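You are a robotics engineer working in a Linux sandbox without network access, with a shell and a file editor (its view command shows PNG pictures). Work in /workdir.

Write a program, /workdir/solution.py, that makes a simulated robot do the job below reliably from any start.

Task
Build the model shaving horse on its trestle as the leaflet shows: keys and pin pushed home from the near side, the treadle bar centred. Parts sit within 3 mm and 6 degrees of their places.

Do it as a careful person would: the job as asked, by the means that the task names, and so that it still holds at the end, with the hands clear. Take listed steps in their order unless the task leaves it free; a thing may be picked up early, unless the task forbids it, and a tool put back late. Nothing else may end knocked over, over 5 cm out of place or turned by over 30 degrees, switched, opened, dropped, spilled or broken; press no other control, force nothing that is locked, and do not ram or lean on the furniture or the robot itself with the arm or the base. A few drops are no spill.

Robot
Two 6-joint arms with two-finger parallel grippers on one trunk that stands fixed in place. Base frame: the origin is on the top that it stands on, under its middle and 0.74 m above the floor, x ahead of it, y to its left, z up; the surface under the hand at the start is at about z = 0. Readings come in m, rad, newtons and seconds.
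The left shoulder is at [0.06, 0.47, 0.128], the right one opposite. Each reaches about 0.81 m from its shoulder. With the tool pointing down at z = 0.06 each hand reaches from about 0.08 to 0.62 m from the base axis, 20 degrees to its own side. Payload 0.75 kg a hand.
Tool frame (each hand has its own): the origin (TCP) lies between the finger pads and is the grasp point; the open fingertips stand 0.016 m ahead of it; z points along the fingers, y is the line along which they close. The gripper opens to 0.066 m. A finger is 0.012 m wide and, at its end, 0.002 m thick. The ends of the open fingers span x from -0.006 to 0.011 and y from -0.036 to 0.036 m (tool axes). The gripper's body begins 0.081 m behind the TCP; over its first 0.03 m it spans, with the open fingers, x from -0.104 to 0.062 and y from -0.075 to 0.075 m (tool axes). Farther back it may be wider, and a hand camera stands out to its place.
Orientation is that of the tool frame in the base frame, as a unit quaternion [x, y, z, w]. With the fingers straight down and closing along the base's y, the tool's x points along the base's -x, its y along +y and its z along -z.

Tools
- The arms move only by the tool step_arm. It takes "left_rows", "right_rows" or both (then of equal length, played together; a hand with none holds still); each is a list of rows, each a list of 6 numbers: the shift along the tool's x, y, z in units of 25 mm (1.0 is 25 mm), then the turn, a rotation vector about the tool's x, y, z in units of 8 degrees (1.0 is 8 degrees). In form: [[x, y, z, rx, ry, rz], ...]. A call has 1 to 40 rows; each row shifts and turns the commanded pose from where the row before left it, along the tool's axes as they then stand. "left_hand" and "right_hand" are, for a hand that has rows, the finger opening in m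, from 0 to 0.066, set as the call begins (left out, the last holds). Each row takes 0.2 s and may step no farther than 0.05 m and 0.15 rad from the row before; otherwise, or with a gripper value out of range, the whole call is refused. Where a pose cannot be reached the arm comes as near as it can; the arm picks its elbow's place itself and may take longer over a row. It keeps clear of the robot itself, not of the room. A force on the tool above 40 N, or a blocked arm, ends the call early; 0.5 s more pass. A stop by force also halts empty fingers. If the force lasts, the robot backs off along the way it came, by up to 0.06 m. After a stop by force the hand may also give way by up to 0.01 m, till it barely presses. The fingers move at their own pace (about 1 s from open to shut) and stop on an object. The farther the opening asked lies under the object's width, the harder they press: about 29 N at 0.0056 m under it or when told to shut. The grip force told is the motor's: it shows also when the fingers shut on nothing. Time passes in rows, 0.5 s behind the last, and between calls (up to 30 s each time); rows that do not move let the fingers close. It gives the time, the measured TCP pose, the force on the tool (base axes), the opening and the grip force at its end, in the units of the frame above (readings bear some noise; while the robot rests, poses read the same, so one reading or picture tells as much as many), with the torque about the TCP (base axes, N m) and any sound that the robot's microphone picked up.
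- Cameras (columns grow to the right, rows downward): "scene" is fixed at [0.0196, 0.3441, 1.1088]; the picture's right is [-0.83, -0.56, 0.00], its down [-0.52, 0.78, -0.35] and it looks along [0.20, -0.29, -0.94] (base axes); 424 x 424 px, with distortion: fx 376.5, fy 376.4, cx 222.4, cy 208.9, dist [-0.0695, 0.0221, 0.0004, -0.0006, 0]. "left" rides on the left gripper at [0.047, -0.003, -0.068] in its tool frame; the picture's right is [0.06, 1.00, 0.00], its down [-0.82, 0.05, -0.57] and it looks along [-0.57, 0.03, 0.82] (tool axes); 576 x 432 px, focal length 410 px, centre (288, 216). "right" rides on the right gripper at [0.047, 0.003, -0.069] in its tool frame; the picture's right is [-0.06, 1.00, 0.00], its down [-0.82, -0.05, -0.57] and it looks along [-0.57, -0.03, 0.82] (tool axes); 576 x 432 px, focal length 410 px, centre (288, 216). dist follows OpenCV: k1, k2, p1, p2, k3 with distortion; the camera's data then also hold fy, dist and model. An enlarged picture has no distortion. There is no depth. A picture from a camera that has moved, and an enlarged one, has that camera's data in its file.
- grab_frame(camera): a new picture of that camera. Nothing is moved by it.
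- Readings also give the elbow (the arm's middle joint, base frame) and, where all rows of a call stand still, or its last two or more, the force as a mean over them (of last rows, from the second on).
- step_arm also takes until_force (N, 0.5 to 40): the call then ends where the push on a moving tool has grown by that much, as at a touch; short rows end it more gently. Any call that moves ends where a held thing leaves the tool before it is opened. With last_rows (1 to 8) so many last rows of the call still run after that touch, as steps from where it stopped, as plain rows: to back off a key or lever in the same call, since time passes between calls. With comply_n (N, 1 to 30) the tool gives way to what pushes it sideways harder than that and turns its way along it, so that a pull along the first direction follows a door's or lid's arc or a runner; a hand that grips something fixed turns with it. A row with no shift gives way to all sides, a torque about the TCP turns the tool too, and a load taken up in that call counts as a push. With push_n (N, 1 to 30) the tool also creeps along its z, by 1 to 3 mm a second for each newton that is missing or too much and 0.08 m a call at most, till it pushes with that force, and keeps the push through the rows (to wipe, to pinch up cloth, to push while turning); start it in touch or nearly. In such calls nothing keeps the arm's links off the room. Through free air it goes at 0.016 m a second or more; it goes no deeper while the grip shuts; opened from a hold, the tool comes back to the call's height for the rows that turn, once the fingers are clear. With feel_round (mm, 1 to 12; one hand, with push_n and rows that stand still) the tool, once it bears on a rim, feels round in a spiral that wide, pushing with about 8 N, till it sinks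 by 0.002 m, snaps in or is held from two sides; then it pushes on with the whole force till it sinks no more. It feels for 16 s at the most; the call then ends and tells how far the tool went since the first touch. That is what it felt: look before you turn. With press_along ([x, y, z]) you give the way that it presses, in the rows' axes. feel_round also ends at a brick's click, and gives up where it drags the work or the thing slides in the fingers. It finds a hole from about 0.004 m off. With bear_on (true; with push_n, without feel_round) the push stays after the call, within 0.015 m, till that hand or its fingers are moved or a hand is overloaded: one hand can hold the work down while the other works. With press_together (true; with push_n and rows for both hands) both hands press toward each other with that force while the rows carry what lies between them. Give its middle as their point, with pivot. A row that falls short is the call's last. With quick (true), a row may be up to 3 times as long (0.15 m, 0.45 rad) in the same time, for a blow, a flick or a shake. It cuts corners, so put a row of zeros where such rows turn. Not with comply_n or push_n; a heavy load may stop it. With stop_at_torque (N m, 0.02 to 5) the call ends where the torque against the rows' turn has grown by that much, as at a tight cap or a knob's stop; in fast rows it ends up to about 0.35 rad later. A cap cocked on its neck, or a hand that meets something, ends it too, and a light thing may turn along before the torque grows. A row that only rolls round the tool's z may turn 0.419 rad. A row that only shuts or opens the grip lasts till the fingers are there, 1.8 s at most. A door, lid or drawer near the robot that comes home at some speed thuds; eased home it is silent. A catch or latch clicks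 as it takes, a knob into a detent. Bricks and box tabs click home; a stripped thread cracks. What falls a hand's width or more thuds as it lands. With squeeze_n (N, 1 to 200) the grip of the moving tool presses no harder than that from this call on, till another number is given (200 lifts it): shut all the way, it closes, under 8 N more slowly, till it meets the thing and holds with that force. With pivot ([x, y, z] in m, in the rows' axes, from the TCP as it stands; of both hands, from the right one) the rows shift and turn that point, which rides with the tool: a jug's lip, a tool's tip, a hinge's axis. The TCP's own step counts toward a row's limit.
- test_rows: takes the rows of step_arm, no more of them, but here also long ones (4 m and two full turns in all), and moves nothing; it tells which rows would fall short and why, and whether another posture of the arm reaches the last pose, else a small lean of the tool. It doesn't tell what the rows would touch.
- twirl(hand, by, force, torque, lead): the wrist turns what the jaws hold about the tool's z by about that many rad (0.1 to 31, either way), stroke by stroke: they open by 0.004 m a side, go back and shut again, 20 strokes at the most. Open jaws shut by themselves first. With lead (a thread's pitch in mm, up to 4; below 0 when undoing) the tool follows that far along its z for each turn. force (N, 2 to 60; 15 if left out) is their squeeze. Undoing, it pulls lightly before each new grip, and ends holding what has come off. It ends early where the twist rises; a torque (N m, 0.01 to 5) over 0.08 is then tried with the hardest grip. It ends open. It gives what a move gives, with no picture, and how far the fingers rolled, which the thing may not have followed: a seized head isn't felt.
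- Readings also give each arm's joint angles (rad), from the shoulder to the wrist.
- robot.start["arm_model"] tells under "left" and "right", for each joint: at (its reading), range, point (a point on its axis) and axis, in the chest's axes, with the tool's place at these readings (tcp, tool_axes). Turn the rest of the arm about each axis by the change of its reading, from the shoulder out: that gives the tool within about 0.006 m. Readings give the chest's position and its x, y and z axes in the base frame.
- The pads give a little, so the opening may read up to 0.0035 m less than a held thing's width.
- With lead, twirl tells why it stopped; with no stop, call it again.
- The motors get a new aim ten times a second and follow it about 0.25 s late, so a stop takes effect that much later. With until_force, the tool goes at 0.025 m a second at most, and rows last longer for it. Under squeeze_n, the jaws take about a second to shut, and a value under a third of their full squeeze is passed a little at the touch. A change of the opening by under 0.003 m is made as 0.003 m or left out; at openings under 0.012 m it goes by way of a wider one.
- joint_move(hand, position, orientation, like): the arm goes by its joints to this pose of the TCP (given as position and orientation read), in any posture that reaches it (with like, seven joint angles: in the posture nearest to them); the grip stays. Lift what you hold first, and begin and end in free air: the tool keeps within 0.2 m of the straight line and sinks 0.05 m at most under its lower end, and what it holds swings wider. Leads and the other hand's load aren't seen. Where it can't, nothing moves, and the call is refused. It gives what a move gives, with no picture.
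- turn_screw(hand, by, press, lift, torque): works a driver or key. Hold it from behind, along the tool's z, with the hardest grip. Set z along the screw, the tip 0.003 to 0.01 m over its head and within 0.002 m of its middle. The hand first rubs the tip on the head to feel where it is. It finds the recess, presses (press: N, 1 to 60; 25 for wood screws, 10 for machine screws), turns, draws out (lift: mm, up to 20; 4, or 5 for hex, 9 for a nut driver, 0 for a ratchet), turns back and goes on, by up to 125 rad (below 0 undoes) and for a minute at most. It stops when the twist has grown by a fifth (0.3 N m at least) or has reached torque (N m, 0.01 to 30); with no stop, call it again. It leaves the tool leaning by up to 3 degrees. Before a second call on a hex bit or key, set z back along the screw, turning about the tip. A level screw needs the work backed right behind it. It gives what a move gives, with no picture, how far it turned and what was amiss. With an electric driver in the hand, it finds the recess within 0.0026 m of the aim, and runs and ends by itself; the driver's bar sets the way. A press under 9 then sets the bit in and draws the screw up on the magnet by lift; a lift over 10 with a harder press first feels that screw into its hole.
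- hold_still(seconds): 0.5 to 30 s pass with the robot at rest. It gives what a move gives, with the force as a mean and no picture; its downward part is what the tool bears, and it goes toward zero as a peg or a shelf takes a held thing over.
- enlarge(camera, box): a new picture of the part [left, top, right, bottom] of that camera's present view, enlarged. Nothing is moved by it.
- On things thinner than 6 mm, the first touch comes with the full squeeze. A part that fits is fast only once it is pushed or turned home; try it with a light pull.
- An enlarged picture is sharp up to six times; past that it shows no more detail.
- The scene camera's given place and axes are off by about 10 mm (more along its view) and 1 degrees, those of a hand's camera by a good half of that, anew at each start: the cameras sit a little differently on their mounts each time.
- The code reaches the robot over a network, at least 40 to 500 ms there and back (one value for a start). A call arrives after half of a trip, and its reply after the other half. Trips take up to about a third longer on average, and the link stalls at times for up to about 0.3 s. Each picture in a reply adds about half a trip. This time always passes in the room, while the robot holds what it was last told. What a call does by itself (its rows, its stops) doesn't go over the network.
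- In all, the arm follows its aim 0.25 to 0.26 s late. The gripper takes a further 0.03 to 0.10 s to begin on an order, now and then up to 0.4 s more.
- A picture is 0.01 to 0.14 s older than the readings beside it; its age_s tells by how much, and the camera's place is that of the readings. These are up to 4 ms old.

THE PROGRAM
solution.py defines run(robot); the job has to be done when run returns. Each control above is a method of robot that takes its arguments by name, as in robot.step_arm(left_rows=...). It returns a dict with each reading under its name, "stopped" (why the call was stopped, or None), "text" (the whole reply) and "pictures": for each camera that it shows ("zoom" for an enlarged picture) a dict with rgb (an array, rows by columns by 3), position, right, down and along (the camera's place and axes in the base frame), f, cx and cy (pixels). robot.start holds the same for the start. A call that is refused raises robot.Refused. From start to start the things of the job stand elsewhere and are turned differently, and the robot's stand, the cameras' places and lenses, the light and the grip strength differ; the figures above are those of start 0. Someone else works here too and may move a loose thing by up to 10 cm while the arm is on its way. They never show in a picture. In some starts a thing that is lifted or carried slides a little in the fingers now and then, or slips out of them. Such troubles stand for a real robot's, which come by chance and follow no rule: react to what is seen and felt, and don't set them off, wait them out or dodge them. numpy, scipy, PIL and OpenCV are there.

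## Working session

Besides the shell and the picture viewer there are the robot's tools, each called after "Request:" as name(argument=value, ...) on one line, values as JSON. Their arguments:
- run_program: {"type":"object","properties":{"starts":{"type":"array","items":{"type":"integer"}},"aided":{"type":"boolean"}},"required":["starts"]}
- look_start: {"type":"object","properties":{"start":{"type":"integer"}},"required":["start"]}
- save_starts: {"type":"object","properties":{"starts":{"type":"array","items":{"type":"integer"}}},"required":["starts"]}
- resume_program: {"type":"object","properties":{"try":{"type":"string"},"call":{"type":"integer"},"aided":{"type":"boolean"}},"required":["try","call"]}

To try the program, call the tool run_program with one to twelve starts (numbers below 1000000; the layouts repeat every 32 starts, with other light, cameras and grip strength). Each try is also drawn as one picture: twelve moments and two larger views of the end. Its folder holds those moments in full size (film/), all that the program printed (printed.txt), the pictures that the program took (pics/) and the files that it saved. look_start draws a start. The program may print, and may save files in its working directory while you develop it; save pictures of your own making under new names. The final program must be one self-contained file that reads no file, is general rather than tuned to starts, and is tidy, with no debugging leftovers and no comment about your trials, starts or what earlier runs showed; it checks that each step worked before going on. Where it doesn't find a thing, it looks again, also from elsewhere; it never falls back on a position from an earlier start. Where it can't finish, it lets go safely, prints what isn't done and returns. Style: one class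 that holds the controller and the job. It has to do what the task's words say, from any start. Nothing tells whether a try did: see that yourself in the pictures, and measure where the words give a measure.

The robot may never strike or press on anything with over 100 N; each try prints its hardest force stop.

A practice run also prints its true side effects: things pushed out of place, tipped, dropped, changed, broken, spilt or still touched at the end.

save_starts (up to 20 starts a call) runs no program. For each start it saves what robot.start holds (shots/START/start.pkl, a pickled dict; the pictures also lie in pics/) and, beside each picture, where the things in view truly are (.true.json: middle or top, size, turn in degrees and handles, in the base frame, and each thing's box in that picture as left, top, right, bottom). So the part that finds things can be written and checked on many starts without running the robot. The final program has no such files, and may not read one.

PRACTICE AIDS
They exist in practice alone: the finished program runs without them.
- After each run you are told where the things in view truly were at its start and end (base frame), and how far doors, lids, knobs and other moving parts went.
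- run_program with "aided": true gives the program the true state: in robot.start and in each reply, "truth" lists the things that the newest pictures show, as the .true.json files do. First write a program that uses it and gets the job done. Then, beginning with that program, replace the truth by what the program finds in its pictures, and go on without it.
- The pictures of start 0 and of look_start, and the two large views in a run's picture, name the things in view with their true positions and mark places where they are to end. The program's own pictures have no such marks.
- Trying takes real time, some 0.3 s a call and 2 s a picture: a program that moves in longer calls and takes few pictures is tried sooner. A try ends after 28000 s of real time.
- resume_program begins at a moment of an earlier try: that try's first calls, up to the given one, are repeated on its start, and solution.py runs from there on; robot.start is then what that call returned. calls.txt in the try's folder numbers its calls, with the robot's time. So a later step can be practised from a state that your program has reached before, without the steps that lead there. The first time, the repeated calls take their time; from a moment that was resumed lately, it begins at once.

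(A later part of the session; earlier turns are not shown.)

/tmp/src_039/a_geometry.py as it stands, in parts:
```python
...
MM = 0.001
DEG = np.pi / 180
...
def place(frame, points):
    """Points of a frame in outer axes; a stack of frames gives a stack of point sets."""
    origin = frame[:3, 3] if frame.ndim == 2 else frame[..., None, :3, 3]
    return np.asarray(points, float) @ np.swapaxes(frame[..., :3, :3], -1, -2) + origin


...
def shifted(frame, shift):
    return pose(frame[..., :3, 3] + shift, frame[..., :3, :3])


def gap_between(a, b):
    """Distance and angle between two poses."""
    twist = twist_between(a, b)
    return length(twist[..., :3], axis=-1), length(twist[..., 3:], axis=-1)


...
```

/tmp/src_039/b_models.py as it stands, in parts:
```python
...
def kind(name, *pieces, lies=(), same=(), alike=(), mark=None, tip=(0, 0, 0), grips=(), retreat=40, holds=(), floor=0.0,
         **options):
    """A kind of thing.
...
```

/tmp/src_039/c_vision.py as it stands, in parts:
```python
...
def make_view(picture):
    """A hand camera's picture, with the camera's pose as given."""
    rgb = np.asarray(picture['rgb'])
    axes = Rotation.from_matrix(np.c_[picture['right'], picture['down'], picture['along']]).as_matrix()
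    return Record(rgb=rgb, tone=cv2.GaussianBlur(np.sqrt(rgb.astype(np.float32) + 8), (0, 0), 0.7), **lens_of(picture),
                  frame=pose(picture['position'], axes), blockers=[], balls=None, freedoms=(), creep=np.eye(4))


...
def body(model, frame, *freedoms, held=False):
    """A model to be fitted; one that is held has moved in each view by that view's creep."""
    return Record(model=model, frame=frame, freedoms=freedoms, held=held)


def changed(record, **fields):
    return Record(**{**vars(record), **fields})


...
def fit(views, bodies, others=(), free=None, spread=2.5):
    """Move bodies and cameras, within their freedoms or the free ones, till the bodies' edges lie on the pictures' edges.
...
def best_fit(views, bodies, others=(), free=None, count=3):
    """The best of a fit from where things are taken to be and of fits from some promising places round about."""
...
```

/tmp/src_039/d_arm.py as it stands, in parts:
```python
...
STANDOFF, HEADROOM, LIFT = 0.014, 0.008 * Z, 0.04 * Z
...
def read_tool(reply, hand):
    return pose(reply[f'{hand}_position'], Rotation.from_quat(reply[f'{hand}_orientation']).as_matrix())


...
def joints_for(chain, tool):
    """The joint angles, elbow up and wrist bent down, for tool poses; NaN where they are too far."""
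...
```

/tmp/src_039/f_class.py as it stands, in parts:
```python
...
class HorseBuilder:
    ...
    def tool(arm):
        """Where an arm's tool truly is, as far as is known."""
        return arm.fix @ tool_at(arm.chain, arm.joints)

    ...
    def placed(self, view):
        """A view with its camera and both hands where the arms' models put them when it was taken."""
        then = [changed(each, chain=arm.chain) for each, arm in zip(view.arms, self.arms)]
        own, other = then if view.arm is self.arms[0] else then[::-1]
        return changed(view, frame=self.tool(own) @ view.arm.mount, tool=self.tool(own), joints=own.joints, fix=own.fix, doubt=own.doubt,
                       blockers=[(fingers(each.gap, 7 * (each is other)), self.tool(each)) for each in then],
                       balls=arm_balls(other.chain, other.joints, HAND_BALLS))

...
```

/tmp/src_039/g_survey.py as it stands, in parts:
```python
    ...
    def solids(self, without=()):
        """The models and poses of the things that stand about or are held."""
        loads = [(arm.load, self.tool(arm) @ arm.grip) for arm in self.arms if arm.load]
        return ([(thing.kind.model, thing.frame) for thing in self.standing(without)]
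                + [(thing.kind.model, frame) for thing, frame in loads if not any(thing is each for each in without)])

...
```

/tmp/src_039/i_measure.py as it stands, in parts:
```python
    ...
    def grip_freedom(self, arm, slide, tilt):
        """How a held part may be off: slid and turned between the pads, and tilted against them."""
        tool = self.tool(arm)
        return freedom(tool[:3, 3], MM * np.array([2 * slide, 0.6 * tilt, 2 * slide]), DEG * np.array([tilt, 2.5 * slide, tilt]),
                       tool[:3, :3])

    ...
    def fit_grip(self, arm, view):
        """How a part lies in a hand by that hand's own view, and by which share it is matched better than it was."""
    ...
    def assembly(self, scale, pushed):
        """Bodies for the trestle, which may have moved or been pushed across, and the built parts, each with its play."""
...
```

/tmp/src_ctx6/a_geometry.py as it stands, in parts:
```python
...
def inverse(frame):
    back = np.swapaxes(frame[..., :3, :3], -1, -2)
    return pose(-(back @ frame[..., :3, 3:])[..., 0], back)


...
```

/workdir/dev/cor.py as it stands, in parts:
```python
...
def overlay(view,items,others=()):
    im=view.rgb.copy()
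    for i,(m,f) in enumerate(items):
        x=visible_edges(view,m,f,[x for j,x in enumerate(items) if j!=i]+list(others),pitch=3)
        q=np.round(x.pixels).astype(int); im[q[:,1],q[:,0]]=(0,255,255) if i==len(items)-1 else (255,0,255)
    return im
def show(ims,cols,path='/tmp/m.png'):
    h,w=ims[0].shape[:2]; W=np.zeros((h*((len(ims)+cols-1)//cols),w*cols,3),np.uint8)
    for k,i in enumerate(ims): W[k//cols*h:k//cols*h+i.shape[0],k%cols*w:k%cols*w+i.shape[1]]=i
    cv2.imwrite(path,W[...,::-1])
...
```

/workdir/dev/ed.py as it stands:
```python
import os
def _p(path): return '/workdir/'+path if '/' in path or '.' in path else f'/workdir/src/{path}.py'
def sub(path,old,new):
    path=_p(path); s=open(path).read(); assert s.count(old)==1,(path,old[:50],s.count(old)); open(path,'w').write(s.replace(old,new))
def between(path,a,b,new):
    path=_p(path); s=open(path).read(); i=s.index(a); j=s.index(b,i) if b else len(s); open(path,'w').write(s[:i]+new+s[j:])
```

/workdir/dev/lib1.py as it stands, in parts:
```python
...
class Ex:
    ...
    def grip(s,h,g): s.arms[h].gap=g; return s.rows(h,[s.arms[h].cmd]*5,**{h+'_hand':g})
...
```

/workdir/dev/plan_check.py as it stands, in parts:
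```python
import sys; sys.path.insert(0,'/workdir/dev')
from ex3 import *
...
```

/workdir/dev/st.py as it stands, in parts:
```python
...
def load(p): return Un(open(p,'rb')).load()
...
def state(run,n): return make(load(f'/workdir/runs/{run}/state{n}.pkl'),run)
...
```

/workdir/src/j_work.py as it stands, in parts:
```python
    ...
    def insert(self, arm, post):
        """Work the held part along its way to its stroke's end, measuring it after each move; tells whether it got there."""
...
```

```bash
cd /workdir && ./lg 039_start205 620 735 | head -90; cat > /tmp/t.py <<'E'
import sys,glob,re,pickle
d='/workdir/runs/039_start205/'
fs=sorted(glob.glob(d+'truth*.pkl'),key=lambda f:int(re.findall(r'(\d+)\.pkl',f)[0]))
for f in fs:
    T=pickle.load(open(f,'rb'))
    print(f[-12:],[(x['name'][:9],x['centre'],x['yaw'],x['tilt']) for x in T if x['name'] in('slotted block','maple lever')])
E
python3 /tmp/t.py | sed -n 8,22p
```

```text
620 find_depth #92 sh 0.82 [68.] depth -0.1 
620 depth -0.1 off [-0.3 -0. -0.] ang [-0.1 -0.8 0.3] ERR [-0.7 0.3 -0.9] 
620 check key:built@[35.1 8. 16.1] depth -0.1 
620 < pinch (15s)
620 < build (147s)
620 > build 6
621 === checkpoint 621 lever
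621 > inspect lever:loose@[38.5 31. 0.9]
624 locate #93 sh 0.86 col 0.95 m 147 d [0. -0.3 0.][0.1 -0. 1.4] arm [-0. 0.4 -0.1][-0.1 0.1 -0.1] 
624 locate #94 sh 0.83 col 0.95 m 133 d [0.1 -0.3 -0.][0. -0.1 1.2] arm [-0. 0.3 0.2][0. 0.2 -0.1] 
627 MOUTH 3.50 eye [0.2 0.3 0.3] face [0.4 0.3 0.2] #95
627 < inspect (6s)
627 plan lever:loose@[38.5 31. 0.9] L cost 1.2 at [-4.9 0. 176.9] z [-0.1 -0.7 -0.7] w 14 side 1 end 0 
627 > pick L lever:loose@[38.5 31. 0.9]
631 locate #96 sh 0.82 col 0.67 m 90 d [0.1 0.4 0.][-0. -0. -1.4] arm [-0.1 -0.5 -0.3][0.1 0. 0.2] 
633 approach L left [-0.1 -0.2 1.6][-0.3 0.1 0.] 
634 glide L by [-1.4 -14.3 -12.6] left [-0.6 0. 1.1][0.1 -0.4 -0.1] 
635 locate #97 sh 0.82 col 0.70 m 87 d [-0.1 -0.4 -0.][-0. 0. -0.2] arm [0. 0. 0.][0. -0. 0.] 
637 approach L left [-0.3 0.5 1.1][0.1 -0.3 0.4] 
639 approach L left [-0.2 0.3 0.6][-0. -0.1 -0.] 
642 squeeze gap 13.1 
643 glide L by [0. 0. 40.] left [-0.5 1. 0.4][-0.1 0. 0.1] 
644 fit_grip sh 0.58 gain 0.21 gap 12.8 [2.9 0.2 -25.3][-0.1 9.3 0.1]#98 
644 < pick (12s)
644 well_held False [-6.1 0. -15.9][-0.3 -9.4 0.] 
644 > put_down L
648 fit_grip sh 0.29 gain 0.15 gap 13.0 [14.5 -1.3 -10.][0.2 6.2 -0.4]#99 
650 approach L left [-0.2 0.9 -1.][-0.1 0.1 0.3] 
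651 glide L by [-0.2 0.9 -15.] left [-2.2 2.7 -12.6][-0.2 1.8 0.6] 
651 > release L loose
655 glide L by [-17.6 -30.4 19.1] left [0.5 0.2 0.7][0.2 -0.4 -0.1] 
655 < release 
655 < put_down (21s)
656 === checkpoint 656 lever
656 > inspect lever:loose@[46.8 49.5 0.]
660 locate #100 sh 0.07 col -0.67 m 1 d [0.8 -0.8 0.][0. 0. 0.5] arm [-0.9 0.9 -0.5][0.2 0.3 0.1] 
660 locate #101 sh 0.06 col -0.66 m 1 d [0.5 0.3 0.][0. 0. -0.3] arm [-0.6 -0.3 -0.4][-0.2 0.2 0.] 
660 locate #102 sh 0.18 col -0.47 m 4 d [-4.2 1.1 -0.1][-0.3 -0.1 2.5] arm [4.3 -1.5 2.1][0.5 -1.8 -0.5] 
660 locate #103 sh 0.21 col -0.45 m 3 d [-6.6 1.4 -0.1][-0.3 -0.3 2.] arm [7.1 -1.8 3.][0.4 -2.1 -0.5] 
660 locate #104 sh 0.69 col 0.98 m 88 d [2.1 0.5 -0.3][0. 0.5 -0.] arm [-2.1 -0.5 -1.][-0.3 -0.6 -0.] 
660 locate #105 sh 0.92 col 0.98 m 141 d [1.3 0. -3.4][0.5 5.3 -0.7] arm [-0.4 -0.6 -1.3][-0.4 -0.1 -0.] 
660 locate #106 sh 0.56 col 0.81 m 55 d [0.8 -1. -0.2][0.2 -0. 1.] arm [0.7 0.2 -2.7][-0.6 0.2 -0.1] 
660 locate #107 sh 0.55 col 0.81 m 59 d [1.9 -0.9 -4.1][3. 0.5 1.4] arm [0.1 -0.1 -1.3][-0.4 0.1 -0.2] 
664 MOUTH 1.10 eye [0.6 0.3 0.1] face [0.4 0.4 0.] #108
664 < inspect (11s)
664 plan lever:loose@[52.1 58.2 0.9] L cost 17.6 at [-15.8 -0. 151.4] z [0.1 0.3 -0.9] w 14 relay 
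664 > pick L lever:loose@[52.1 58.2 0.9]
668 locate #109 sh 0.67 col 0.98 m 91 d [-2. -1.4 -4.8][-4.1 -1.5 -0.7] arm [3.2 0.4 -5.5][-0.2 0.1 -0.3] 
670 approach L left [0.1 -0.9 0.8][-0.2 -0.2 0.1] 
671 glide L by [2.6 4.7 -18.2] left [0.9 0.3 -1.1][-0. -0.1 -0.1] 
672 locate #110 sh 0.68 col 0.96 m 89 d [3. -0.1 -7.][-3.3 2.8 -0.9] arm [-0.1 -0.1 -0.3][-0. 0. 0.] 
674 approach L left [1.2 -1.1 0.3][0. -0.3 -0.1] 
676 approach L left [1.5 0.8 0.7][0.1 -0.1 0.3] 
679 squeeze gap 13.3 
680 glide L by [0. 0. 40.] left [0.3 0.4 1.2][0.2 -0.1 0.] 
681 fit_grip sh 0.66 gain 0.32 gap 13.3 [-1.2 -2.6 1.][0.5 -0.3 -1.]#111 
681 < pick (14s)
681 > put_down L
685 fit_grip sh 0.83 gain 0.26 gap 13.3 [-0.9 -1.7 2.9][0.2 -1.6 -0.7]#112 
687 approach L left [-0.6 -1.1 1.][-0. -0.3 -0.3] 
688 glide L by [-0.6 -1.1 -13.] left [-0.3 0.4 -2.][0.1 0.1 0.2] 
688 > release L loose
692 glide L by [-0. 16.5 36.4] left [-0.2 0.6 0.5][0. 0. -0.1] 
692 < release 
692 < put_down (20s)
693 === checkpoint 693 lever
693 > inspect lever:loose@[48. 17.8 1.3]
696 locate #113 sh 0.92 col 0.99 m 189 d [0.4 -0.7 -0.1][0.1 -0.1 0.4] arm [0.2 0.8 0.1][0.1 0.4 0.1] 
696 locate #114 sh 0.93 col 0.99 m 201 d [0.8 -0.6 -0.9][0.5 -0.8 0.4] arm [-0.2 0.6 -0.3][0.2 0.2 0.] 
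699 MOUTH 3.40 eye [0.3 0.3 0.1] face [0.5 0.4 0.] #115
699 < inspect (6s)
699 plan lever:loose@[48.1 17.7 1.2] L cost 4.7 at [4.9 0. 176.9] z [0. -0.7 -0.7] w 14 relay (14s)
699 > pick L lever:loose@[48.1 17.7 1.2]
703 locate #116 sh 0.85 col 0.77 m 117 d [-0.3 -0.5 0.3][-0.2 0.6 -0.3] arm [-0.2 0.5 -0.7][0.2 -0.1 -0.] 
705 approach L left [1.5 -0.3 0.6][-0.1 -0.2 0.1] 
706 glide L by [2.1 -14.3 -13.7] left [-0.3 1.2 0.2][0.1 0. 0.1] 
707 locate #117 sh 0.74 col 0.82 m 78 d [0.4 0.1 0.2][-0.1 0.6 0.1] arm [-0. -0. -0.2][0. -0. -0.] 
709 approach L left [0.2 -0.4 -0.4][-0.1 -0.1 -0.2] 
712 squeeze gap 13.2 
713 glide L by [0. 0. 40.] left [0.4 0.5 1.6][-0.1 -0.3 0.2] 
714 < pick (12s)
714 > put_down L
720 approach L left [-0. -0.1 0.3][0.2 0.2 0.] 
721 glide L by [-0. -0.1 -13.7] left [-1. 1. -6.][0.7 0.1 -0.4] 
721 > release L loose
725 glide L by [9.1 26.9 28.2] left [1.5 0. 0.9][-0.1 -0.2 -0.1] 
725 < release 
725 < put_down (15s)
726 === checkpoint 726 lever
726 > inspect lever:loose@[47.6 32.4 0.]
truth402.pkl [('maple lev', [0.379, 0.314, 0.105], -95.0, 0), ('slotted b', [0.385, 0.373, 0.012], -95.0, 0)]
truth480.pkl [('maple lev', [0.379, 0.314, 0.105], -95.0, 0), ('slotted b', [0.385, 0.373, 0.012], -95.0, 0)]
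truth497.pkl [('maple lev', [0.379, 0.314, 0.105], -95.0, 0), ('slotted b', [0.385, 0.373, 0.012], -95.0, 0)]
truth527.pkl [('maple lev', [0.379, 0.314, 0.105], -95.0, 0), ('slotted b', [0.385, 0.373, 0.012], -95.0, 0)]
truth600.pkl [('maple lev', [0.379, 0.314, 0.105], -95.0, 0), ('slotted b', [0.385, 0.373, 0.012], -95.0, 0)]
truth621.pkl [('maple lev', [0.379, 0.314, 0.105], -95.0, 0), ('slotted b', [0.385, 0.373, 0.012], -95.0, 0)]
truth656.pkl [('maple lev', [0.465, 0.502, 0.023], 21.0, 84), ('slotted b', [0.398, 0.388, 0.012], -70.0, 0)]
truth693.pkl [('maple lev', [0.471, 0.277, 0.013], 178.0, 90), ('slotted b', [0.394, 0.389, 0.012], -73.0, 0)]
truth726.pkl [('maple lev', [0.47, 0.331, 0.098], 71.0, 0), ('slotted b', [0.394, 0.389, 0.012], -73.0, 0)]
truth781.pkl [('maple lev', [0.461, 0.374, 0.098], 24.0, 0), ('slotted b', [0.394, 0.389, 0.012], -73.0, 0)]
truth874.pkl [('maple lev', [0.339, 0.025, 0.116], -95.0, 0), ('slotted b', [0.394, 0.389, 0.012], -73.0, 0)]
truth972.pkl [('maple lev', [0.341, 0.027, 0.116], -95.0, 1), ('slotted b', [0.394, 0.389, 0.012], -73.0, 0)]
ruth1032.pkl [('maple lev', [0.341, 0.027, 0.116], -95.0, 0), ('slotted b', [0.394, 0.389, 0.012], -73.0, 0)]
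ruth1072.pkl [('maple lev', [0.341, 0.027, 0.116], -95.0, 1), ('slotted b', [0.394, 0.389, 0.012], -73.0, 0)]
ruth1110.pkl [('maple lev', [0.34, 0.027, 0.116], -95.0, 1), ('slotted b', [0.394, 0.389, 0.012], -73.0, 0)]
```

```bash
cd /workdir && ./lg 041_start196 1225 1250; ./lg 041_start196 1405 1445
```

```text
1225 === checkpoint 1225 key
1225 > search key:lost@[17.3 -38.9 0.5]
1231 find key:loose@[17.3 -38.9 0.5] 
1231 < search 
1231 > inspect key:loose@[17.3 -38.9 0.5]
1234 locate #5 sh 0.86 col 0.89 m 76 d [0.1 -0.1 0.][0. 0. 0.1] arm [-0.1 0.1 -1.2][-0.2 0. -0.] 
1234 locate #6 sh 0.54 col 0.79 m 29 d [-0.2 0.3 0.][-0.1 -0.1 4.3] arm [0.2 -0.3 -1.][0.3 0.4 -0.5] 
1234 < inspect 
1234 plan key:loose@[17.3 -38.9 0.5] R cost 19.0 at [4.1 -22.8 14.7] z [-0.5 0.3 -0.8] w 12 relay 
1234 > drag key:loose@[17.3 -38.9 0.5]
1234 plan_drag R cost 5.5 shift [10.7 -9. 0.] at [17.5 -38.3 2.3] z [-0.2 -0.4 -0.9] (39s)
1237 locate #7 sh 0.82 col 0.93 m 47 d [-0. 0.4 0.][0. -0. -0.3] arm [0. -0.4 -0.4][-0.1 0.2 0.] 
1239 approach R left [-0.1 0.2 -0.3][-0. -0.3 0.1] 
1240 glide R by [-4. -8.1 -18.] left [-0. 0.7 -0.1][-0.2 -0.1 -0.2] 
1241 locate #8 sh 0.78 col 0.91 m 40 d [0.3 -0.1 0.][0.1 -0.1 -0.] arm [-0. 0. -0.1][-0. 0. -0.] 
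1243 approach R left [-0.1 -0.4 0.2][-0. 0.1 0.2] 
1244 glide R by [-0.6 -1.6 -5.5] left [-1. -1.6 -4.5][-0. 0.4 -0.] 
1246 STOP stopped in row 4 (right hand): the force on the tool passed its limit at 40 N (the readings are from after the stop); th
1246 glide False R by [106.2 -91.6 -4.5] left [45.9 -42.5 -6.4][-1.1 0. 0.8] 
1248 glide R by [8. 15.5 36.] left [-0.3 -1.6 -1.2][-0.3 0.4 -0.1] 
1248 < drag (53s)
1249 === checkpoint 1249 key
1249 > search key:lost@[17.3 -38.9 0.5]
1406 approach R left [-1.2 -0.8 0.3][-0.1 0.2 0.2] 
1409 squeeze gap 57.0 
1410 glide R by [0. 0. 40.] left [-2.1 0.3 1.][0. 0. -0.2] 
1411 < pick (10s)
1413 STOP stopped in row 14 (right hand): the held thing left the tool; the commanded pose is now the Ad one
1413 TEXT heard: thud
1413 travel False R 
1415 === checkpoint 1415 seat
1415 > search seat:lost@[33.6 -37.7 31.2]
1421 find seat:loose@[36.3 -38.1 0.1] 
1421 < search 
1421 > inspect seat:loose@[36.3 -38.1 0.1]
1424 locate #33 sh 0.41 col 0.90 m 26 d [1.3 0.2 0.][-0. -0. 0.9] arm [-1.3 -0.2 -0.4][0.1 0.5 -0.1] 
1424 < inspect 
1424 plan seat:loose@[36.4 -38. 0.1] R cost 17.0 at [0. 12.6 26.6] z [0.1 0.1 -1.] w 58 relay 
1424 > pick R seat:loose@[36.4 -38. 0.1]
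1427 locate #34 sh 0.33 col 0.94 m 11 d [0.9 -0.3 0.][-0.1 0. 2.5] arm [-0.9 0.3 -1.7][0.3 0.1 -0.3] 
1427 < pick False 
1437 find_trestle #35 sh 0.79 [34.9 2.6] -98.8 
1438 === checkpoint 1438 seat
1438 > search seat:lost@[36.4 -38. 0.1]
1444 find seat:loose@[36.1 -38. 1.1] 
1444 < search 
1444 > inspect seat:loose@[36.1 -38. 1.1]
```

```bash
cd /workdir && ./ov 039_start205 3 97 98 99 109 111 112; cat src/i_measure.py
```

```text
    # ------------------------------------------------------------ measuring hands, parts and the model against each other

    @staticmethod
    def unsure(view, scale=1.0):
        """A view whose camera may be off by as much as its arm may."""
        return changed(view, freedoms=[freedom(view.tool[:3, 3], 3 * MM * view.doubt * scale, 1 * DEG * view.doubt * scale)])

    @staticmethod
    def adopt(view):
        """Fix an arm by how far its camera was found to be off."""
        view.arm.fix, view.arm.doubt = moved(view.fix, *view.freedoms), TRACKED

    def grip_freedom(self, arm, slide, tilt):
        """How a held part may be off: slid and turned between the pads, and tilted against them."""
        tool = self.tool(arm)
        return freedom(tool[:3, 3], MM * np.array([2 * slide, 0.6 * tilt, 2 * slide]), DEG * np.array([tilt, 2.5 * slide, tilt]),
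                       tool[:3, :3])

    def locate(self, thing, view, frame):
        """Fit a resting part near a pose to a view; the result also holds the fitted view, and tells if the part is there."""
        model, view = thing.kind.model, self.unsure(view)
        level = min(np.abs(frame[2, :3] - rest[2, :3]).max() for rest in thing.kind.rests) < 0.06 or len(thing.kind.same) > 2
        rest = resting_freedom(model, frame, 3 * MM, 3 * DEG, 0.5 * MM, (0.5 if level else 3) * DEG)
        result = best_fit([view], [body(model, frame, rest)], self.solids([thing]))
        fitted = changed(view, frame=moved(view.frame, *view.freedoms))
        colour = agreement([(fitted, self.signs([fitted], thing)[0])], model, result.frames[0])
        return changed(result, view=view, colour=colour, there=result.share > 0.4 and colour > 0.25 - 6 * max(result.share - 0.6, 0))

    def fit_grip(self, arm, view):
        """How a part lies in a hand by that hand's own view, and by which share it is matched better than it was."""
        others, best = self.solids([arm.load]), None

        def held(slide, tilt):
            return [body(arm.load.kind.model, view.tool @ arm.grip, self.grip_freedom(arm, slide, tilt))]

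        for slide, count in ((1, 2), (4, 6)):
            result = best_fit([view], held(slide, 0.8), others, count=count)
            best = result if best is None or result.merit > 1.05 * best.merit else best
            if best.share >= arm.grip_share:
                break
        arm.grip_share = min(0.9 * best.share, 0.7)
        return inverse(view.tool) @ best.frames[0], best.share - fit([view], held(0.05, 0.05), others, spread=0.9).share

    def assembly(self, scale, pushed):
        """Bodies for the trestle, which may have moved or been pushed across, and the built parts, each with its play."""
        frame = self.trestle.frame
        shift = [scale * MM, (4 if pushed else scale) * MM, 0]
        slide = freedom(place(frame, TRESTLE.model.middle), shift, Z * 0.3 * DEG * scale, frame[:3, :3])
        bodies = {0: body(TRESTLE.model, frame, slide)}
        for number, step in enumerate(LEAFLET_STEPS, 1):
            if self.in_place(number):
                part, parent = self.parts[number], bodies[step.on]
                frame = parent.frame @ step.seat @ step.kind.same[part.stroke.home]
                last = parent.frame @ inverse(self.parts[step.on].frame) @ part.frame
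                play = freedom((frame @ step.pivot)[:3, 3], step.play[:3], step.play[3:], parent.frame[:3, :3])
                play.amounts = np.clip(np.linalg.pinv(play.basis) @ twist_between(frame @ step.pivot, last @ step.pivot), -3, 3)
                bodies[number] = body(step.kind.model, frame, *parent.freedoms, play)
        return list(bodies.values())

    @staticmethod
    def fit_cameras(views, bodies, others):
        """Fit the cameras of views, one after the other, to what is built; gives the views that recognise it."""
        known = []
        for view in views:
            if best_fit([*known, view], bodies, others, freedoms_of([view, *bodies])).hits[-1].sum() > 25:
                known.append(view)
        return known

    def fit_load(self, arm, views, bodies):
        """Fit the part that an arm holds, as it lay in the hand or as it may have slipped, along with all else.

        The result also tells the least share of the part that any view bears out.
        """
        thing, own, results = arm.load, views[0], []
        slipped, gain = self.fit_grip(arm, own)
        views = [changed(view, creep=view.blockers[HANDS.index(arm.name)][1] @ inverse(own.tool)) for view in views]
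        free, others = freedoms_of([*views, *bodies]), self.solids([*self.built, thing])
        start = np.concatenate([each.amounts for each in free])
        for scale, count in ((0.6 if thing.depth > thing.stroke.step.gate - 10 * MM else 0.3, 4), (2, 8)):
            for grip in [arm.grip, slipped][:1 + (gain > 0.1)]:
                slip = self.grip_freedom(arm, scale, scale)
                load = body(thing.kind.model, own.tool @ grip, *own.freedoms, slip, held=True)
                set_amounts(free, start)
                best_fit(views, [*bodies, load], others, load.freedoms, count)
                result = fit(views, [*bodies, load], others, [*free, slip])
                results.append(changed(result, least=np.min((result.hits[:, -1] + 8) / (result.totals[:, -1] + 8)),
                                       merit=result.merit * (1 - 0.02 * scale)))
            best = max(results, key=lambda result: result.merit)
            if best.least > 0.58:
                break
        set_amounts(free, best.amounts)
        return best

    def measure(self, thing, views):
        """Fit the arms, what is built and a part that is held or in its hole to views; tells whether all was recognised.

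        If the part is held, the first view is from the hand that holds it.
        """
        arm, step, held = views[0].arm, thing.stroke.step, int(thing.state == 'held')
        pushed = held and step.level and thing.depth < step.gate + 2 * HOVER and views[1].doubt == TRACKED
        bodies, others = self.assembly(max(view.doubt for view in views), pushed), self.solids(self.built)
        views = [self.unsure(view) for view in views]
        views = views[:held] + self.fit_cameras(views[held:], bodies, others)
        if len(views) == held:
            return False
        result = self.fit_load(arm, views, bodies) if held else fit(views, bodies, others)
        if result.share < 0.4 or (held and (result.least < 0.3 or result.shares[-1] < 0.4)):
            return False
        for view in views:
            self.adopt(view)
        for each, frame in zip(self.built, result.frames):
            each.frame = frame
        if held:
            arm.grip = inverse(moved(views[0].tool, *views[0].freedoms)) @ result.frames[-1]
            thing.frame = self.tool(arm) @ arm.grip
            return True
        return self.find_depth(thing, [changed(view, frame=moved(view.frame, *view.freedoms)) for view in views])

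    def find_depth(self, thing, views):
        """Slide a part along its hole, to where views show it; tells whether they do."""
        step, model, others, results = thing.stroke.step, thing.kind.model, self.solids([thing]), []
        play, hole = np.maximum(2 * step.play, np.r_[step.way ** 2 * 5 * MM, 0, 0, 0]), place(self.on_way(thing.stroke, 0), model.middle)
        if sum(len(visible_edges(view, model, thing.frame, others).points) for view in views) < 25:
            return False
        for depth in [thing.depth, *np.arange(0, step.borne + 10 * MM, 14 * MM)]:
            loose = freedom(hole, play[:3], play[3:], self.parts[step.on].frame[:3, :3])
            views = [changed(view, freedoms=[lens_freedom(view, 0.2 * MM, 0.05 * DEG)]) for view in views]
            results.append(best_fit(views, [body(model, self.on_way(thing.stroke, depth, 0.0), loose)], others, count=2))
            results[-1].depth = self.depth_of(thing.stroke, results[-1].frames[0])
        best = max(results, key=lambda each: each.merit - min(abs(each.depth - thing.depth) / (4 * MM), 3) - 9 * (each.depth < -6 * MM))
        if best.share < 0.45 or best.hits.sum() < 10:
            return False
        thing.frame, thing.depth = best.frames[0], best.depth
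        return True

    def both_views(self, arm, focus):
        """The view from the hand at work, and a close one from the hand that looks on."""
        return [self.look(arm), self.look(self.other(arm), focus, WINDOW)]

    def measure_load(self, arm, post, twice):
        """Measure a held part, if wished or needed from both stands of the arm that looks on; tells whether all was recognised."""
        onlooker, arm.doubt = self.other(arm), max(arm.doubt, 0.7 * twice)
        views = self.both_views(arm, post.focus)
        if not twice and self.measure(arm.load, views):
            return True
        post.stands.reverse()
        if self.travel(onlooker, post.stands[0]):
            views.append(self.look(onlooker, post.focus, WINDOW))
        return any(self.measure(arm.load, chosen) for chosen in (views, views[::2], views[:2]) if len(chosen) > 1)

    def examine(self, thing):
        """Measure a part in its hole from where it is seen well; tells whether it is there."""
        middle, out = place(thing.frame, thing.kind.model.middle), self.way_out(thing.stroke.step, 1)
        middle = middle + out * max(0.0, 20 * MM * (thing.kind is PIN))
        first = self.arms[(int(middle[1] < 0) + thing.failures) % 2]
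        for arm, swings in ((first, (1.0, -1.0)), (self.other(first), (1.0, -1.0)), (first, (0.0,))):
            if arm is not first:
                self.find_trestle()
            self.park(self.other(arm))
            side = yaw_of(self.trestle.frame) + np.pi / 2 - self.heading(arm, middle)
            if (self.watch(arm, middle, (20 if thing.kind is BAR else 75 if thing.kind is KEY else 50) * DEG, 0.24, np.add(swings, side), subject=thing)
                    and self.measure(thing, [self.look(arm, middle, thing.kind.model.radius + 35 * MM)])):
                return True
        return False

    def insight(self, view, thing, frame, focus):
        """How much a view tells of a part at a pose with regard to what is built, as information on a twist at the focus."""
        scene = [(thing.kind.model, frame), *[(each.kind.model, each.frame) for each in self.built]]
        others, sums = self.solids([thing, *self.built]), np.zeros((2, 6, 6)) + np.eye(6) / (5 * MM) ** 2
        for k, (model, frame) in enumerate(scene):
            edges = visible_edges(view, model, frame, [*scene[:k], *scene[k + 1:], *others], 12)
            rows = np.einsum('ni,nij->nj', edges.across, pixel_rates(view, edges.points, freedom(focus, 1, 20)))
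            sums[min(k, 1)] += rows.T @ (rows * (edges.weight * edges.say)[:, None]) / 2
        sight = focus - view.frame[:3, 3]
        bias = block_diag(np.outer(sight, sight) * 0.015 ** 2, -skew(unit(sight)) @ skew(unit(sight)) * (0.35 * MM) ** 2)
        return inverse(inverse(sums).sum(0) + bias + np.eye(6) * (0.1 * MM) ** 2)

    def look_on(self, worker, thing, focus, poses):
        """Choose two stands from which the free arm's camera best shows a held part meet its place, and go to one.

        They keep clear of the part's poses. Gives the point watched and the stands, or None.
        """
        arm, tools = self.other(worker), poses @ inverse(worker.grip)
        postures = np.r_[joints_for(worker.chain, np.r_[tools, tools[-1:] @ thing.kind.retreat]), worker.joints[None]]
        centres, radii = self.balls(worker, postures[np.isfinite(postures).all(1)])
        grid = np.array(list(itertools.product(np.arange(0, 360, 15) * DEG, np.array([3, 12, 24, 38, 55]) * DEG,
                                               (0.17, 0.23, 0.31, 0.42), np.arange(-150, 181, 30) * DEG)))
        numbers, cameras, stands = self.viewpoints(arm, focus, grid, (centres.reshape(-1, 3), np.tile(radii, len(centres))), GLANCES)
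        costs = (2 * grid[numbers, 2] + 0.02 / joint_room(stands) - 2 * np.sum(cameras[:, :3, 2] * unit(focus - cameras[:, :3, 3]), 1)
                 + thing.failures * self.random.uniform(0, 0.3, len(numbers)))
        order = np.argsort(costs)
        order = order[np.unique(numbers[order] // 48, return_index=True)[1]]
        lens, gains = lens_of(self.robot.start['pictures'][arm.name]), np.zeros((2, len(order), 6, 6))
        for (stage, frame), (slot, k) in itertools.product(enumerate(poses[1:]), enumerate(order)):
            view = Record(frame=cameras[k], balls=arm_balls(worker.chain, postures[1 + stage], HAND_BALLS),
                          blockers=[(fingers(worker.gap, 7), tools[1 + stage]), (fingers(WIDE_OPEN), cameras[k] @ inverse(arm.mount))], **lens)
            view.focal = grid[numbers[k], 2] * lens['centre'][1] / WINDOW
            view.centre = 2 * view.centre - project(view, focus)[0]
            gains[stage, slot] = self.insight(view, thing, frame, focus)
        costs, stands = costs[order], stands[order]
        both = gains[:, :, None] + gains[:, None] + np.eye(6) / (3 * MM) ** 2
        costs = (np.tensordot([0.7, 0.3], np.log(np.trace(inverse(both), axis1=-2, axis2=-1)), 1) + (costs + costs[:, None]) / 2
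                 + 0.03 * np.abs(stands - stands[:, None]).sum(2))
        for _ in range(4 * bool(len(order))):
            first, second = np.unravel_index(costs.argmin(), costs.shape)
            if self.travel(arm, stands[first], WIDE_OPEN):
                return Record(focus=focus, stands=list(stands[[first, second]]))
            costs[first] = costs[:, first] = np.inf
        return None
```

View /tmp/m.png

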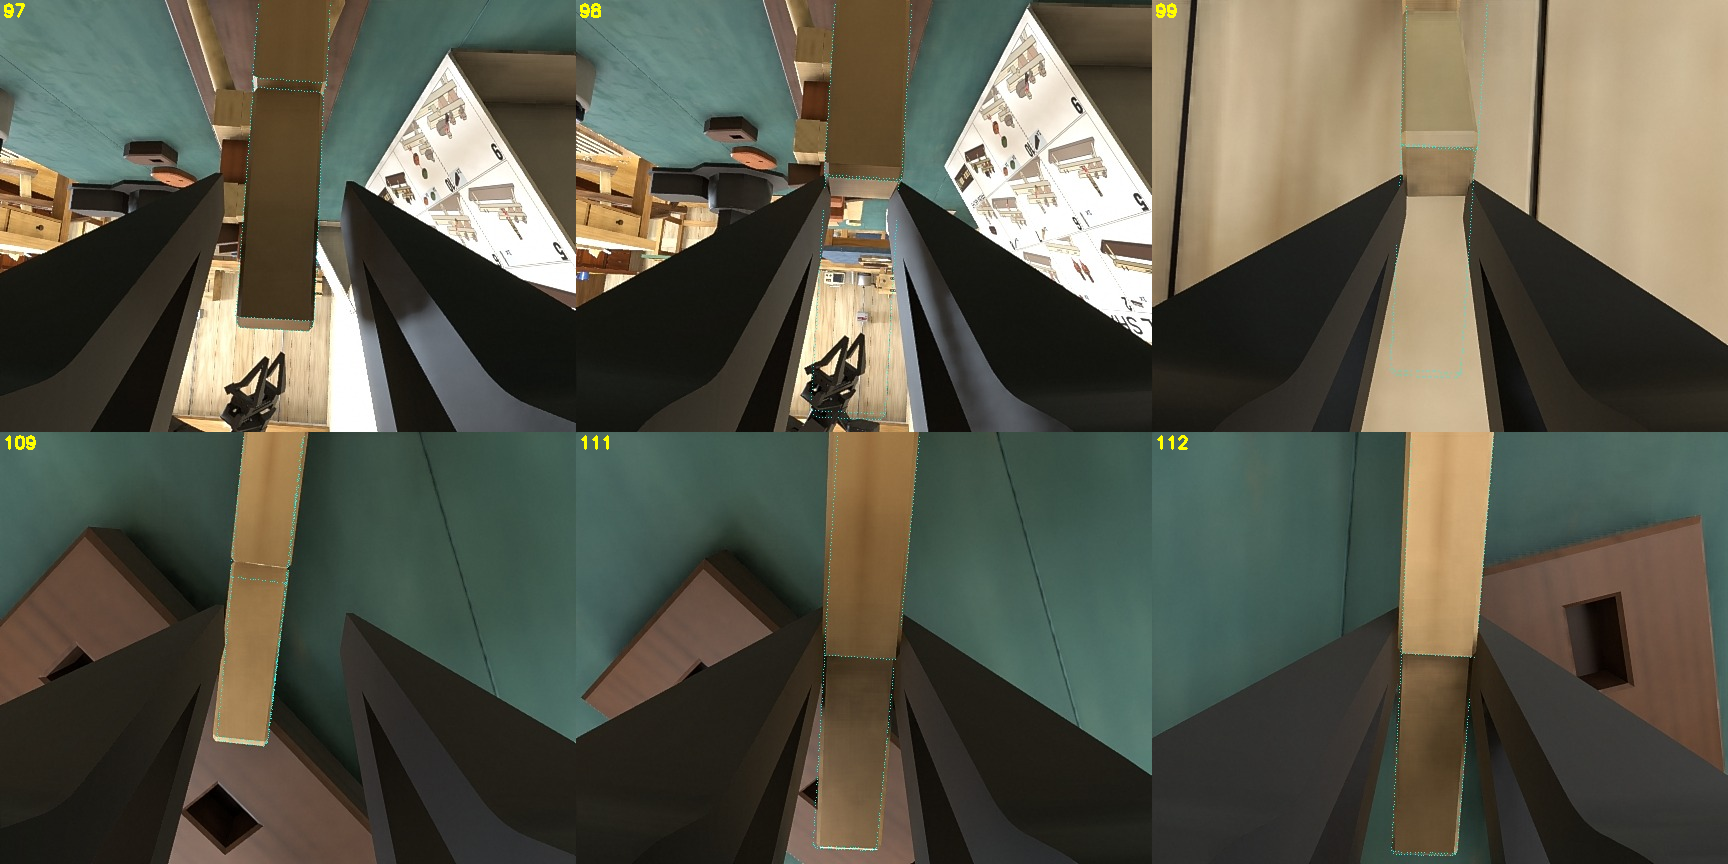

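```bash
cd /workdir && grep -n "^def fit\b\|^def fit(\|^def best_fit" -A48 src/c_vision.py | sed -n 1,110p | cut -d- -f2-; grep -n "def make_view" -A14 src/*.py | cut -d- -f3-; ./pic 039_start205 3 644 648; cat dev/cor.py | head -40; ls -d runs/*/cor | wc -l
```

```text
177:def fit(views, bodies, others=(), free=None, spread=2.5):
    """Move bodies and cameras, within their freedoms or the free ones, till the bodies' edges lie on the pictures' edges.

    Gives the bodies' poses, how many edge samples of each body found an edge in each view, and which share that is.
    """
    free = free or freedoms_of([*views, *bodies])
    amounts, last = np.concatenate([each.amounts for each in free]), False
    information, (hits, totals), votes = np.eye(len(amounts)), np.zeros((2, len(views), len(bodies))), 0.0
    while not last:
        edges, start, last = moving_edges(views, bodies, others, free, 4, int(2 * spread) + 2), amounts, spread < 1
        if edges is None:
            break
        for _ in range(6):
            misses = edges.offsets - (edges.rows @ (amounts - start))[:, None]
            likely = edges.strengths * np.exp(-0.5 * (misses / spread) ** 2)
            likely *= edges.say[:, None] / (likely.sum(1, keepdims=True) + 0.25) * 0.3 / spread ** 2
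            information = np.eye(len(amounts)) + edges.rows.T @ (edges.rows * likely.sum(1)[:, None])
            amounts = amounts + np.linalg.solve(information, edges.rows.T @ np.sum(likely * misses, 1) - amounts)
            spread = max(0.8, spread * 0.9)
        set_amounts(free, amounts)
        if last:
            found = np.max(edges.strengths * np.exp(-0.5 * (misses / 1.2) ** 2), 1)
            np.add.at(hits, (edges.view, edges.body), edges.weight * found)
            np.add.at(totals, (edges.view, edges.body), edges.weight)
            votes = np.sqrt(edges.weight * edges.say) @ found
    share = hits.sum() / max(totals.sum(), 5)
    return Record(frames=[moved(item.frame, *item.freedoms) for item in bodies], amounts=amounts, information=information,
                  hits=hits, totals=totals, shares=hits.sum(0) / np.maximum(totals.sum(0), 5), share=share,
                  merit=1.6 * votes * share - 0.25 * amounts @ amounts)


def promising_starts(views, edges, first, count):
    """Some unlike amounts, found by climbing from many at random, for which edge samples come near like picture edges."""
    random, maps = np.random.default_rng(1), np.array([edge_maps(view) for view in views])
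    layers = 8 * edges.view + np.round(np.arctan2(*edges.across.T[::-1]) * 8 / np.pi).astype(int) % 8
    votes, wide = np.sqrt(edges.weight * edges.say), np.abs(edges.rates).max((0, 1)) > 2.5
    rows, rates = edges.rows[:, wide], edges.rates[:, :, wide].astype(np.float32)
    stride = inverse(np.linalg.cholesky(rows.T @ (rows * votes[:, None]) / votes.sum() / 2 ** 2 + 6 * np.eye(wide.sum())))

    def scores(steps):
        x, y = (np.clip(steps.astype(np.float32) @ rates[:, k].T + edges.pixels[:, k].astype(np.float32) + 0.5, 0,
                        maps.shape[3 - k] - 1).astype(np.int32) for k in (0, 1))
        return maps.ravel()[(layers * maps.shape[2] + y) * maps.shape[3] + x] @ votes - 0.15 * np.sum((first[wide] + steps) ** 2, -1)

    steps = random.normal(size=(600 * count, wide.sum())) * random.uniform(0.3, 1.6, (600 * count, 1))
    steps = steps[np.argsort(-scores(steps))[:10 * count]]
    for size in (1.5, 1.2, 1, 0.7, 0.5, 0.3):
        brood = steps[:, None] + size * random.normal(size=(len(steps), 24, wide.sum())) @ stride * np.linspace(0, 1.5, 24)[:, None]
        steps = brood[np.arange(len(steps)), scores(brood).argmax(1)]
-
234:def best_fit(views, bodies, others=(), free=None, count=3):
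    """The best of a fit from where things are taken to be and of fits from some promising places round about."""
    free = free or freedoms_of([*views, *bodies])
    edges, first, results = moving_edges(views, bodies, others, free, 7, 1), np.concatenate([each.amounts for each in free]), []
    for start in promising_starts(views, edges, first, count) if edges else [first]:
        set_amounts(free, start)
        results.append(fit(views, bodies, others, free))
    best = max(results, key=lambda result: result.merit)
    set_amounts(free, best.amounts)
    return best
src/c_vision.py:13:def make_view(picture):
    """A hand camera's picture, with the camera's pose as given."""
    rgb = np.asarray(picture['rgb'])
    axes = Rotation.from_matrix(np.c_[picture['right'], picture['down'], picture['along']]).as_matrix()
    return Record(rgb=rgb, tone=cv2.GaussianBlur(np.sqrt(rgb.astype(np.float32) + 8), (0, 0), 0.7), **lens_of(picture),
                  frame=pose(picture['position'], axes), blockers=[], balls=None, freedoms=(), creep=np.eye(4))


def project(view, points):
    """Pixels and depths of points."""
    local = (points - view.frame[:3, 3]) @ view.frame[:3, :3]
    depth = np.maximum(local[..., 2], 0.005)
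    return local[..., :2] / depth[..., None] * view.focal + view.centre, depth


/workdir/runs/039_start205/pics/700_left.png
/workdir/runs/039_start205/pics/704_left.png
"""Replay saved measure() calls."""
from st import *
import hook
def records(run,a=0,b=9999,name='measure'):
    for f in sorted(glob.glob(f'/workdir/runs/{run}/cor/*_{name}.pkl')):
        n=int(os.path.basename(f)[:4])
        if a<=n<=b:
            d,args,truth=load(f); e=make(d,run)
            for x in args:
                for v in (x if isinstance(x,(list,tuple)) else [x]):
                    if hasattr(v,'rgb'): toned(v)
            yield n,e,args,truth
def err(e,t,truth): return hook.error(e,t,truth,G)
def overlay(view,items,others=()):
    im=view.rgb.copy()
    for i,(m,f) in enumerate(items):
        x=visible_edges(view,m,f,[x for j,x in enumerate(items) if j!=i]+list(others),pitch=3)
        q=np.round(x.pixels).astype(int); im[q[:,1],q[:,0]]=(0,255,255) if i==len(items)-1 else (255,0,255)
    return im
def show(ims,cols,path='/tmp/m.png'):
    h,w=ims[0].shape[:2]; W=np.zeros((h*((len(ims)+cols-1)//cols),w*cols,3),np.uint8)
    for k,i in enumerate(ims): W[k//cols*h:k//cols*h+i.shape[0],k%cols*w:k%cols*w+i.shape[1]]=i
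    cv2.imwrite(path,W[...,::-1])
def prepared(run,a,b):
    """Records with the views as the present code wants them."""
    prev=None
    for n,e,args,truth in records(run,a-8,b):
        vs=list(args[1])
        if len(args)>2 and args[2] and prev is not None:
            w=prev; w.arm=e.arms[w.arm.name=='right']; vs.insert(1,w)
        prev=args[1][-1]
        if n<a: continue
        up=upgrade(e,args)
        if os.environ.get('RESET'):
            for v in vs:
                for x in v.arms: x.fix,x.doubt=np.eye(4),1.0
            for x in e.arms: x.fix=np.eye(4)
        yield n,e,args[0],[up(v) for v in vs],truth
8
```

```bash
cd /workdir && cat > /tmp/e.py <<'E'
import sys; sys.path.insert(0,'/workdir/dev')
from ed import *
between('i_measure',"    def fit_grip(self","    def assembly(",'''    def fit_grip(self, arm, view):
        """How a part lies in a hand by that hand's own view, and by which share it is matched better than it was."""
        others, best = self.solids([arm.load]), None
        down = view.tool[:3, :3] @ (-view.tool[2, :3] * (X + Z))

        def held(slide, tilt, sunk=0):
            return [body(arm.load.kind.model, shifted(view.tool @ arm.grip, sunk * MM * down), self.grip_freedom(arm, slide, tilt))]

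        for slide, count, sunk in ((1, 2, 0), (4, 6, 0), (3, 4, 15), (3, 4, 30)):
            result = best_fit([view], held(slide, 0.8, sunk), others, count=count)
            best = result if best is None or result.merit > 1.05 * best.merit else best
            if best.share >= arm.grip_share:
                break
        arm.grip_share = min(0.9 * best.share, 0.7)
        return inverse(view.tool) @ best.frames[0], best.share - fit([view], held(0.05, 0.05), others, spread=0.9).share

''')
E
python3 /tmp/e.py; cat > /tmp/t.py <<'E'
import sys,json,time; sys.path.insert(0,'/workdir/dev')
from cor import *
run='039_start205'
e=state(run,621); arm=e.arms[0]; th=[t for t in e.things if t.kind.name=='lever'][0]
m0=inverse(read_tool(e.robot.start,'left'))@make_view(e.robot.start['pictures']['left']).frame
def view(n):
    p=json.load(open(f'/workdir/runs/{run}/pics/{n}_left.json')); p['rgb']=cv2.imread(f'/workdir/runs/{run}/pics/{n}_left.png')[...,::-1].copy()
    v=make_view(p); arm.joints=joints_for(arm.drawn,v.frame@inverse(m0)); arm.gap=0.013; arm.fix=np.eye(4)
    return e.placed(changed(v,arm=arm,arms=[changed(x) for x in e.arms]))
v=view(700); arm.load=th; th.state='held'; arm.grip=inverse(shifted(v.tool,-LIFT))@th.frame
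arm.grip[1,3]-=place(arm.grip,np.array([0,0,.177]))[1]
ims=[]
for n in (700,704):
    v=view(n)
    down = v.tool[:3, :3] @ (-v.tool[2, :3] * (X + Z)); print(down)
    for slide,count,sunk in ((1, 2, 0), (4, 6, 0), (3, 4, 15), (3, 4, 30)):
        t=time.time(); r=best_fit([v],[body(th.kind.model,shifted(v.tool@arm.grip,sunk*MM*down),e.grip_freedom(arm,slide,0.8))],e.solids([th]),count=count)
        print(n,slide,sunk,'share %.2f merit %.1f hits %.0f'%(r.share,r.merit,r.hits.sum()),(place(r.frames[0],[0,0,.177])-place(v.tool@arm.grip,[0,0,.177]))*1e3,gap_between(r.frames[0],v.tool@arm.grip)[1]/DEG,time.time()-t)
        ims.append(overlay(v,[(th.kind.model,r.frames[0])]))
show([cv2.resize(i,(432,324)) for i in ims],4)
E
OMP_NUM_THREADS=1 timeout 500 python3 /tmp/t.py
```

```text
[-0.01  0.   -1.  ]
700 1 0 share 0.38 merit 19.8 hits 83 [-0.1  -1.74  0.23] 0.5955816330434475 0.05941486358642578
700 4 0 share 0.57 merit 45.9 hits 141 [-0.79 -8.68 13.19] 8.011459893795424 0.114410400390625
700 3 15 share 0.65 merit 38.2 hits 103 [  0.02   0.68 -17.78] 4.092372913190087 0.07270598411560059
700 3 30 share 0.84 merit 60.8 hits 103 [ -0.02   1.31 -29.92] 0.5059337512363011 0.049947261810302734
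[ 0. -0. -1.]
704 1 0 share 0.21 merit 5.1 hits 45 [ 0.25 -0.15  0.62] 0.5748305840385961 0.06099247932434082
704 4 0 share 0.24 merit 7.5 hits 56 [1.17 2.04 9.19] 1.2700648318591232 0.10594940185546875
704 3 15 share 0.36 merit 9.2 hits 44 [  1.76   2.61 -29.29] 6.899163924061128 0.07235932350158691
704 3 30 share 0.40 merit 16.8 hits 50 [  3.7    6.44 -30.54] 12.017223565742972 0.06261062622070312
```

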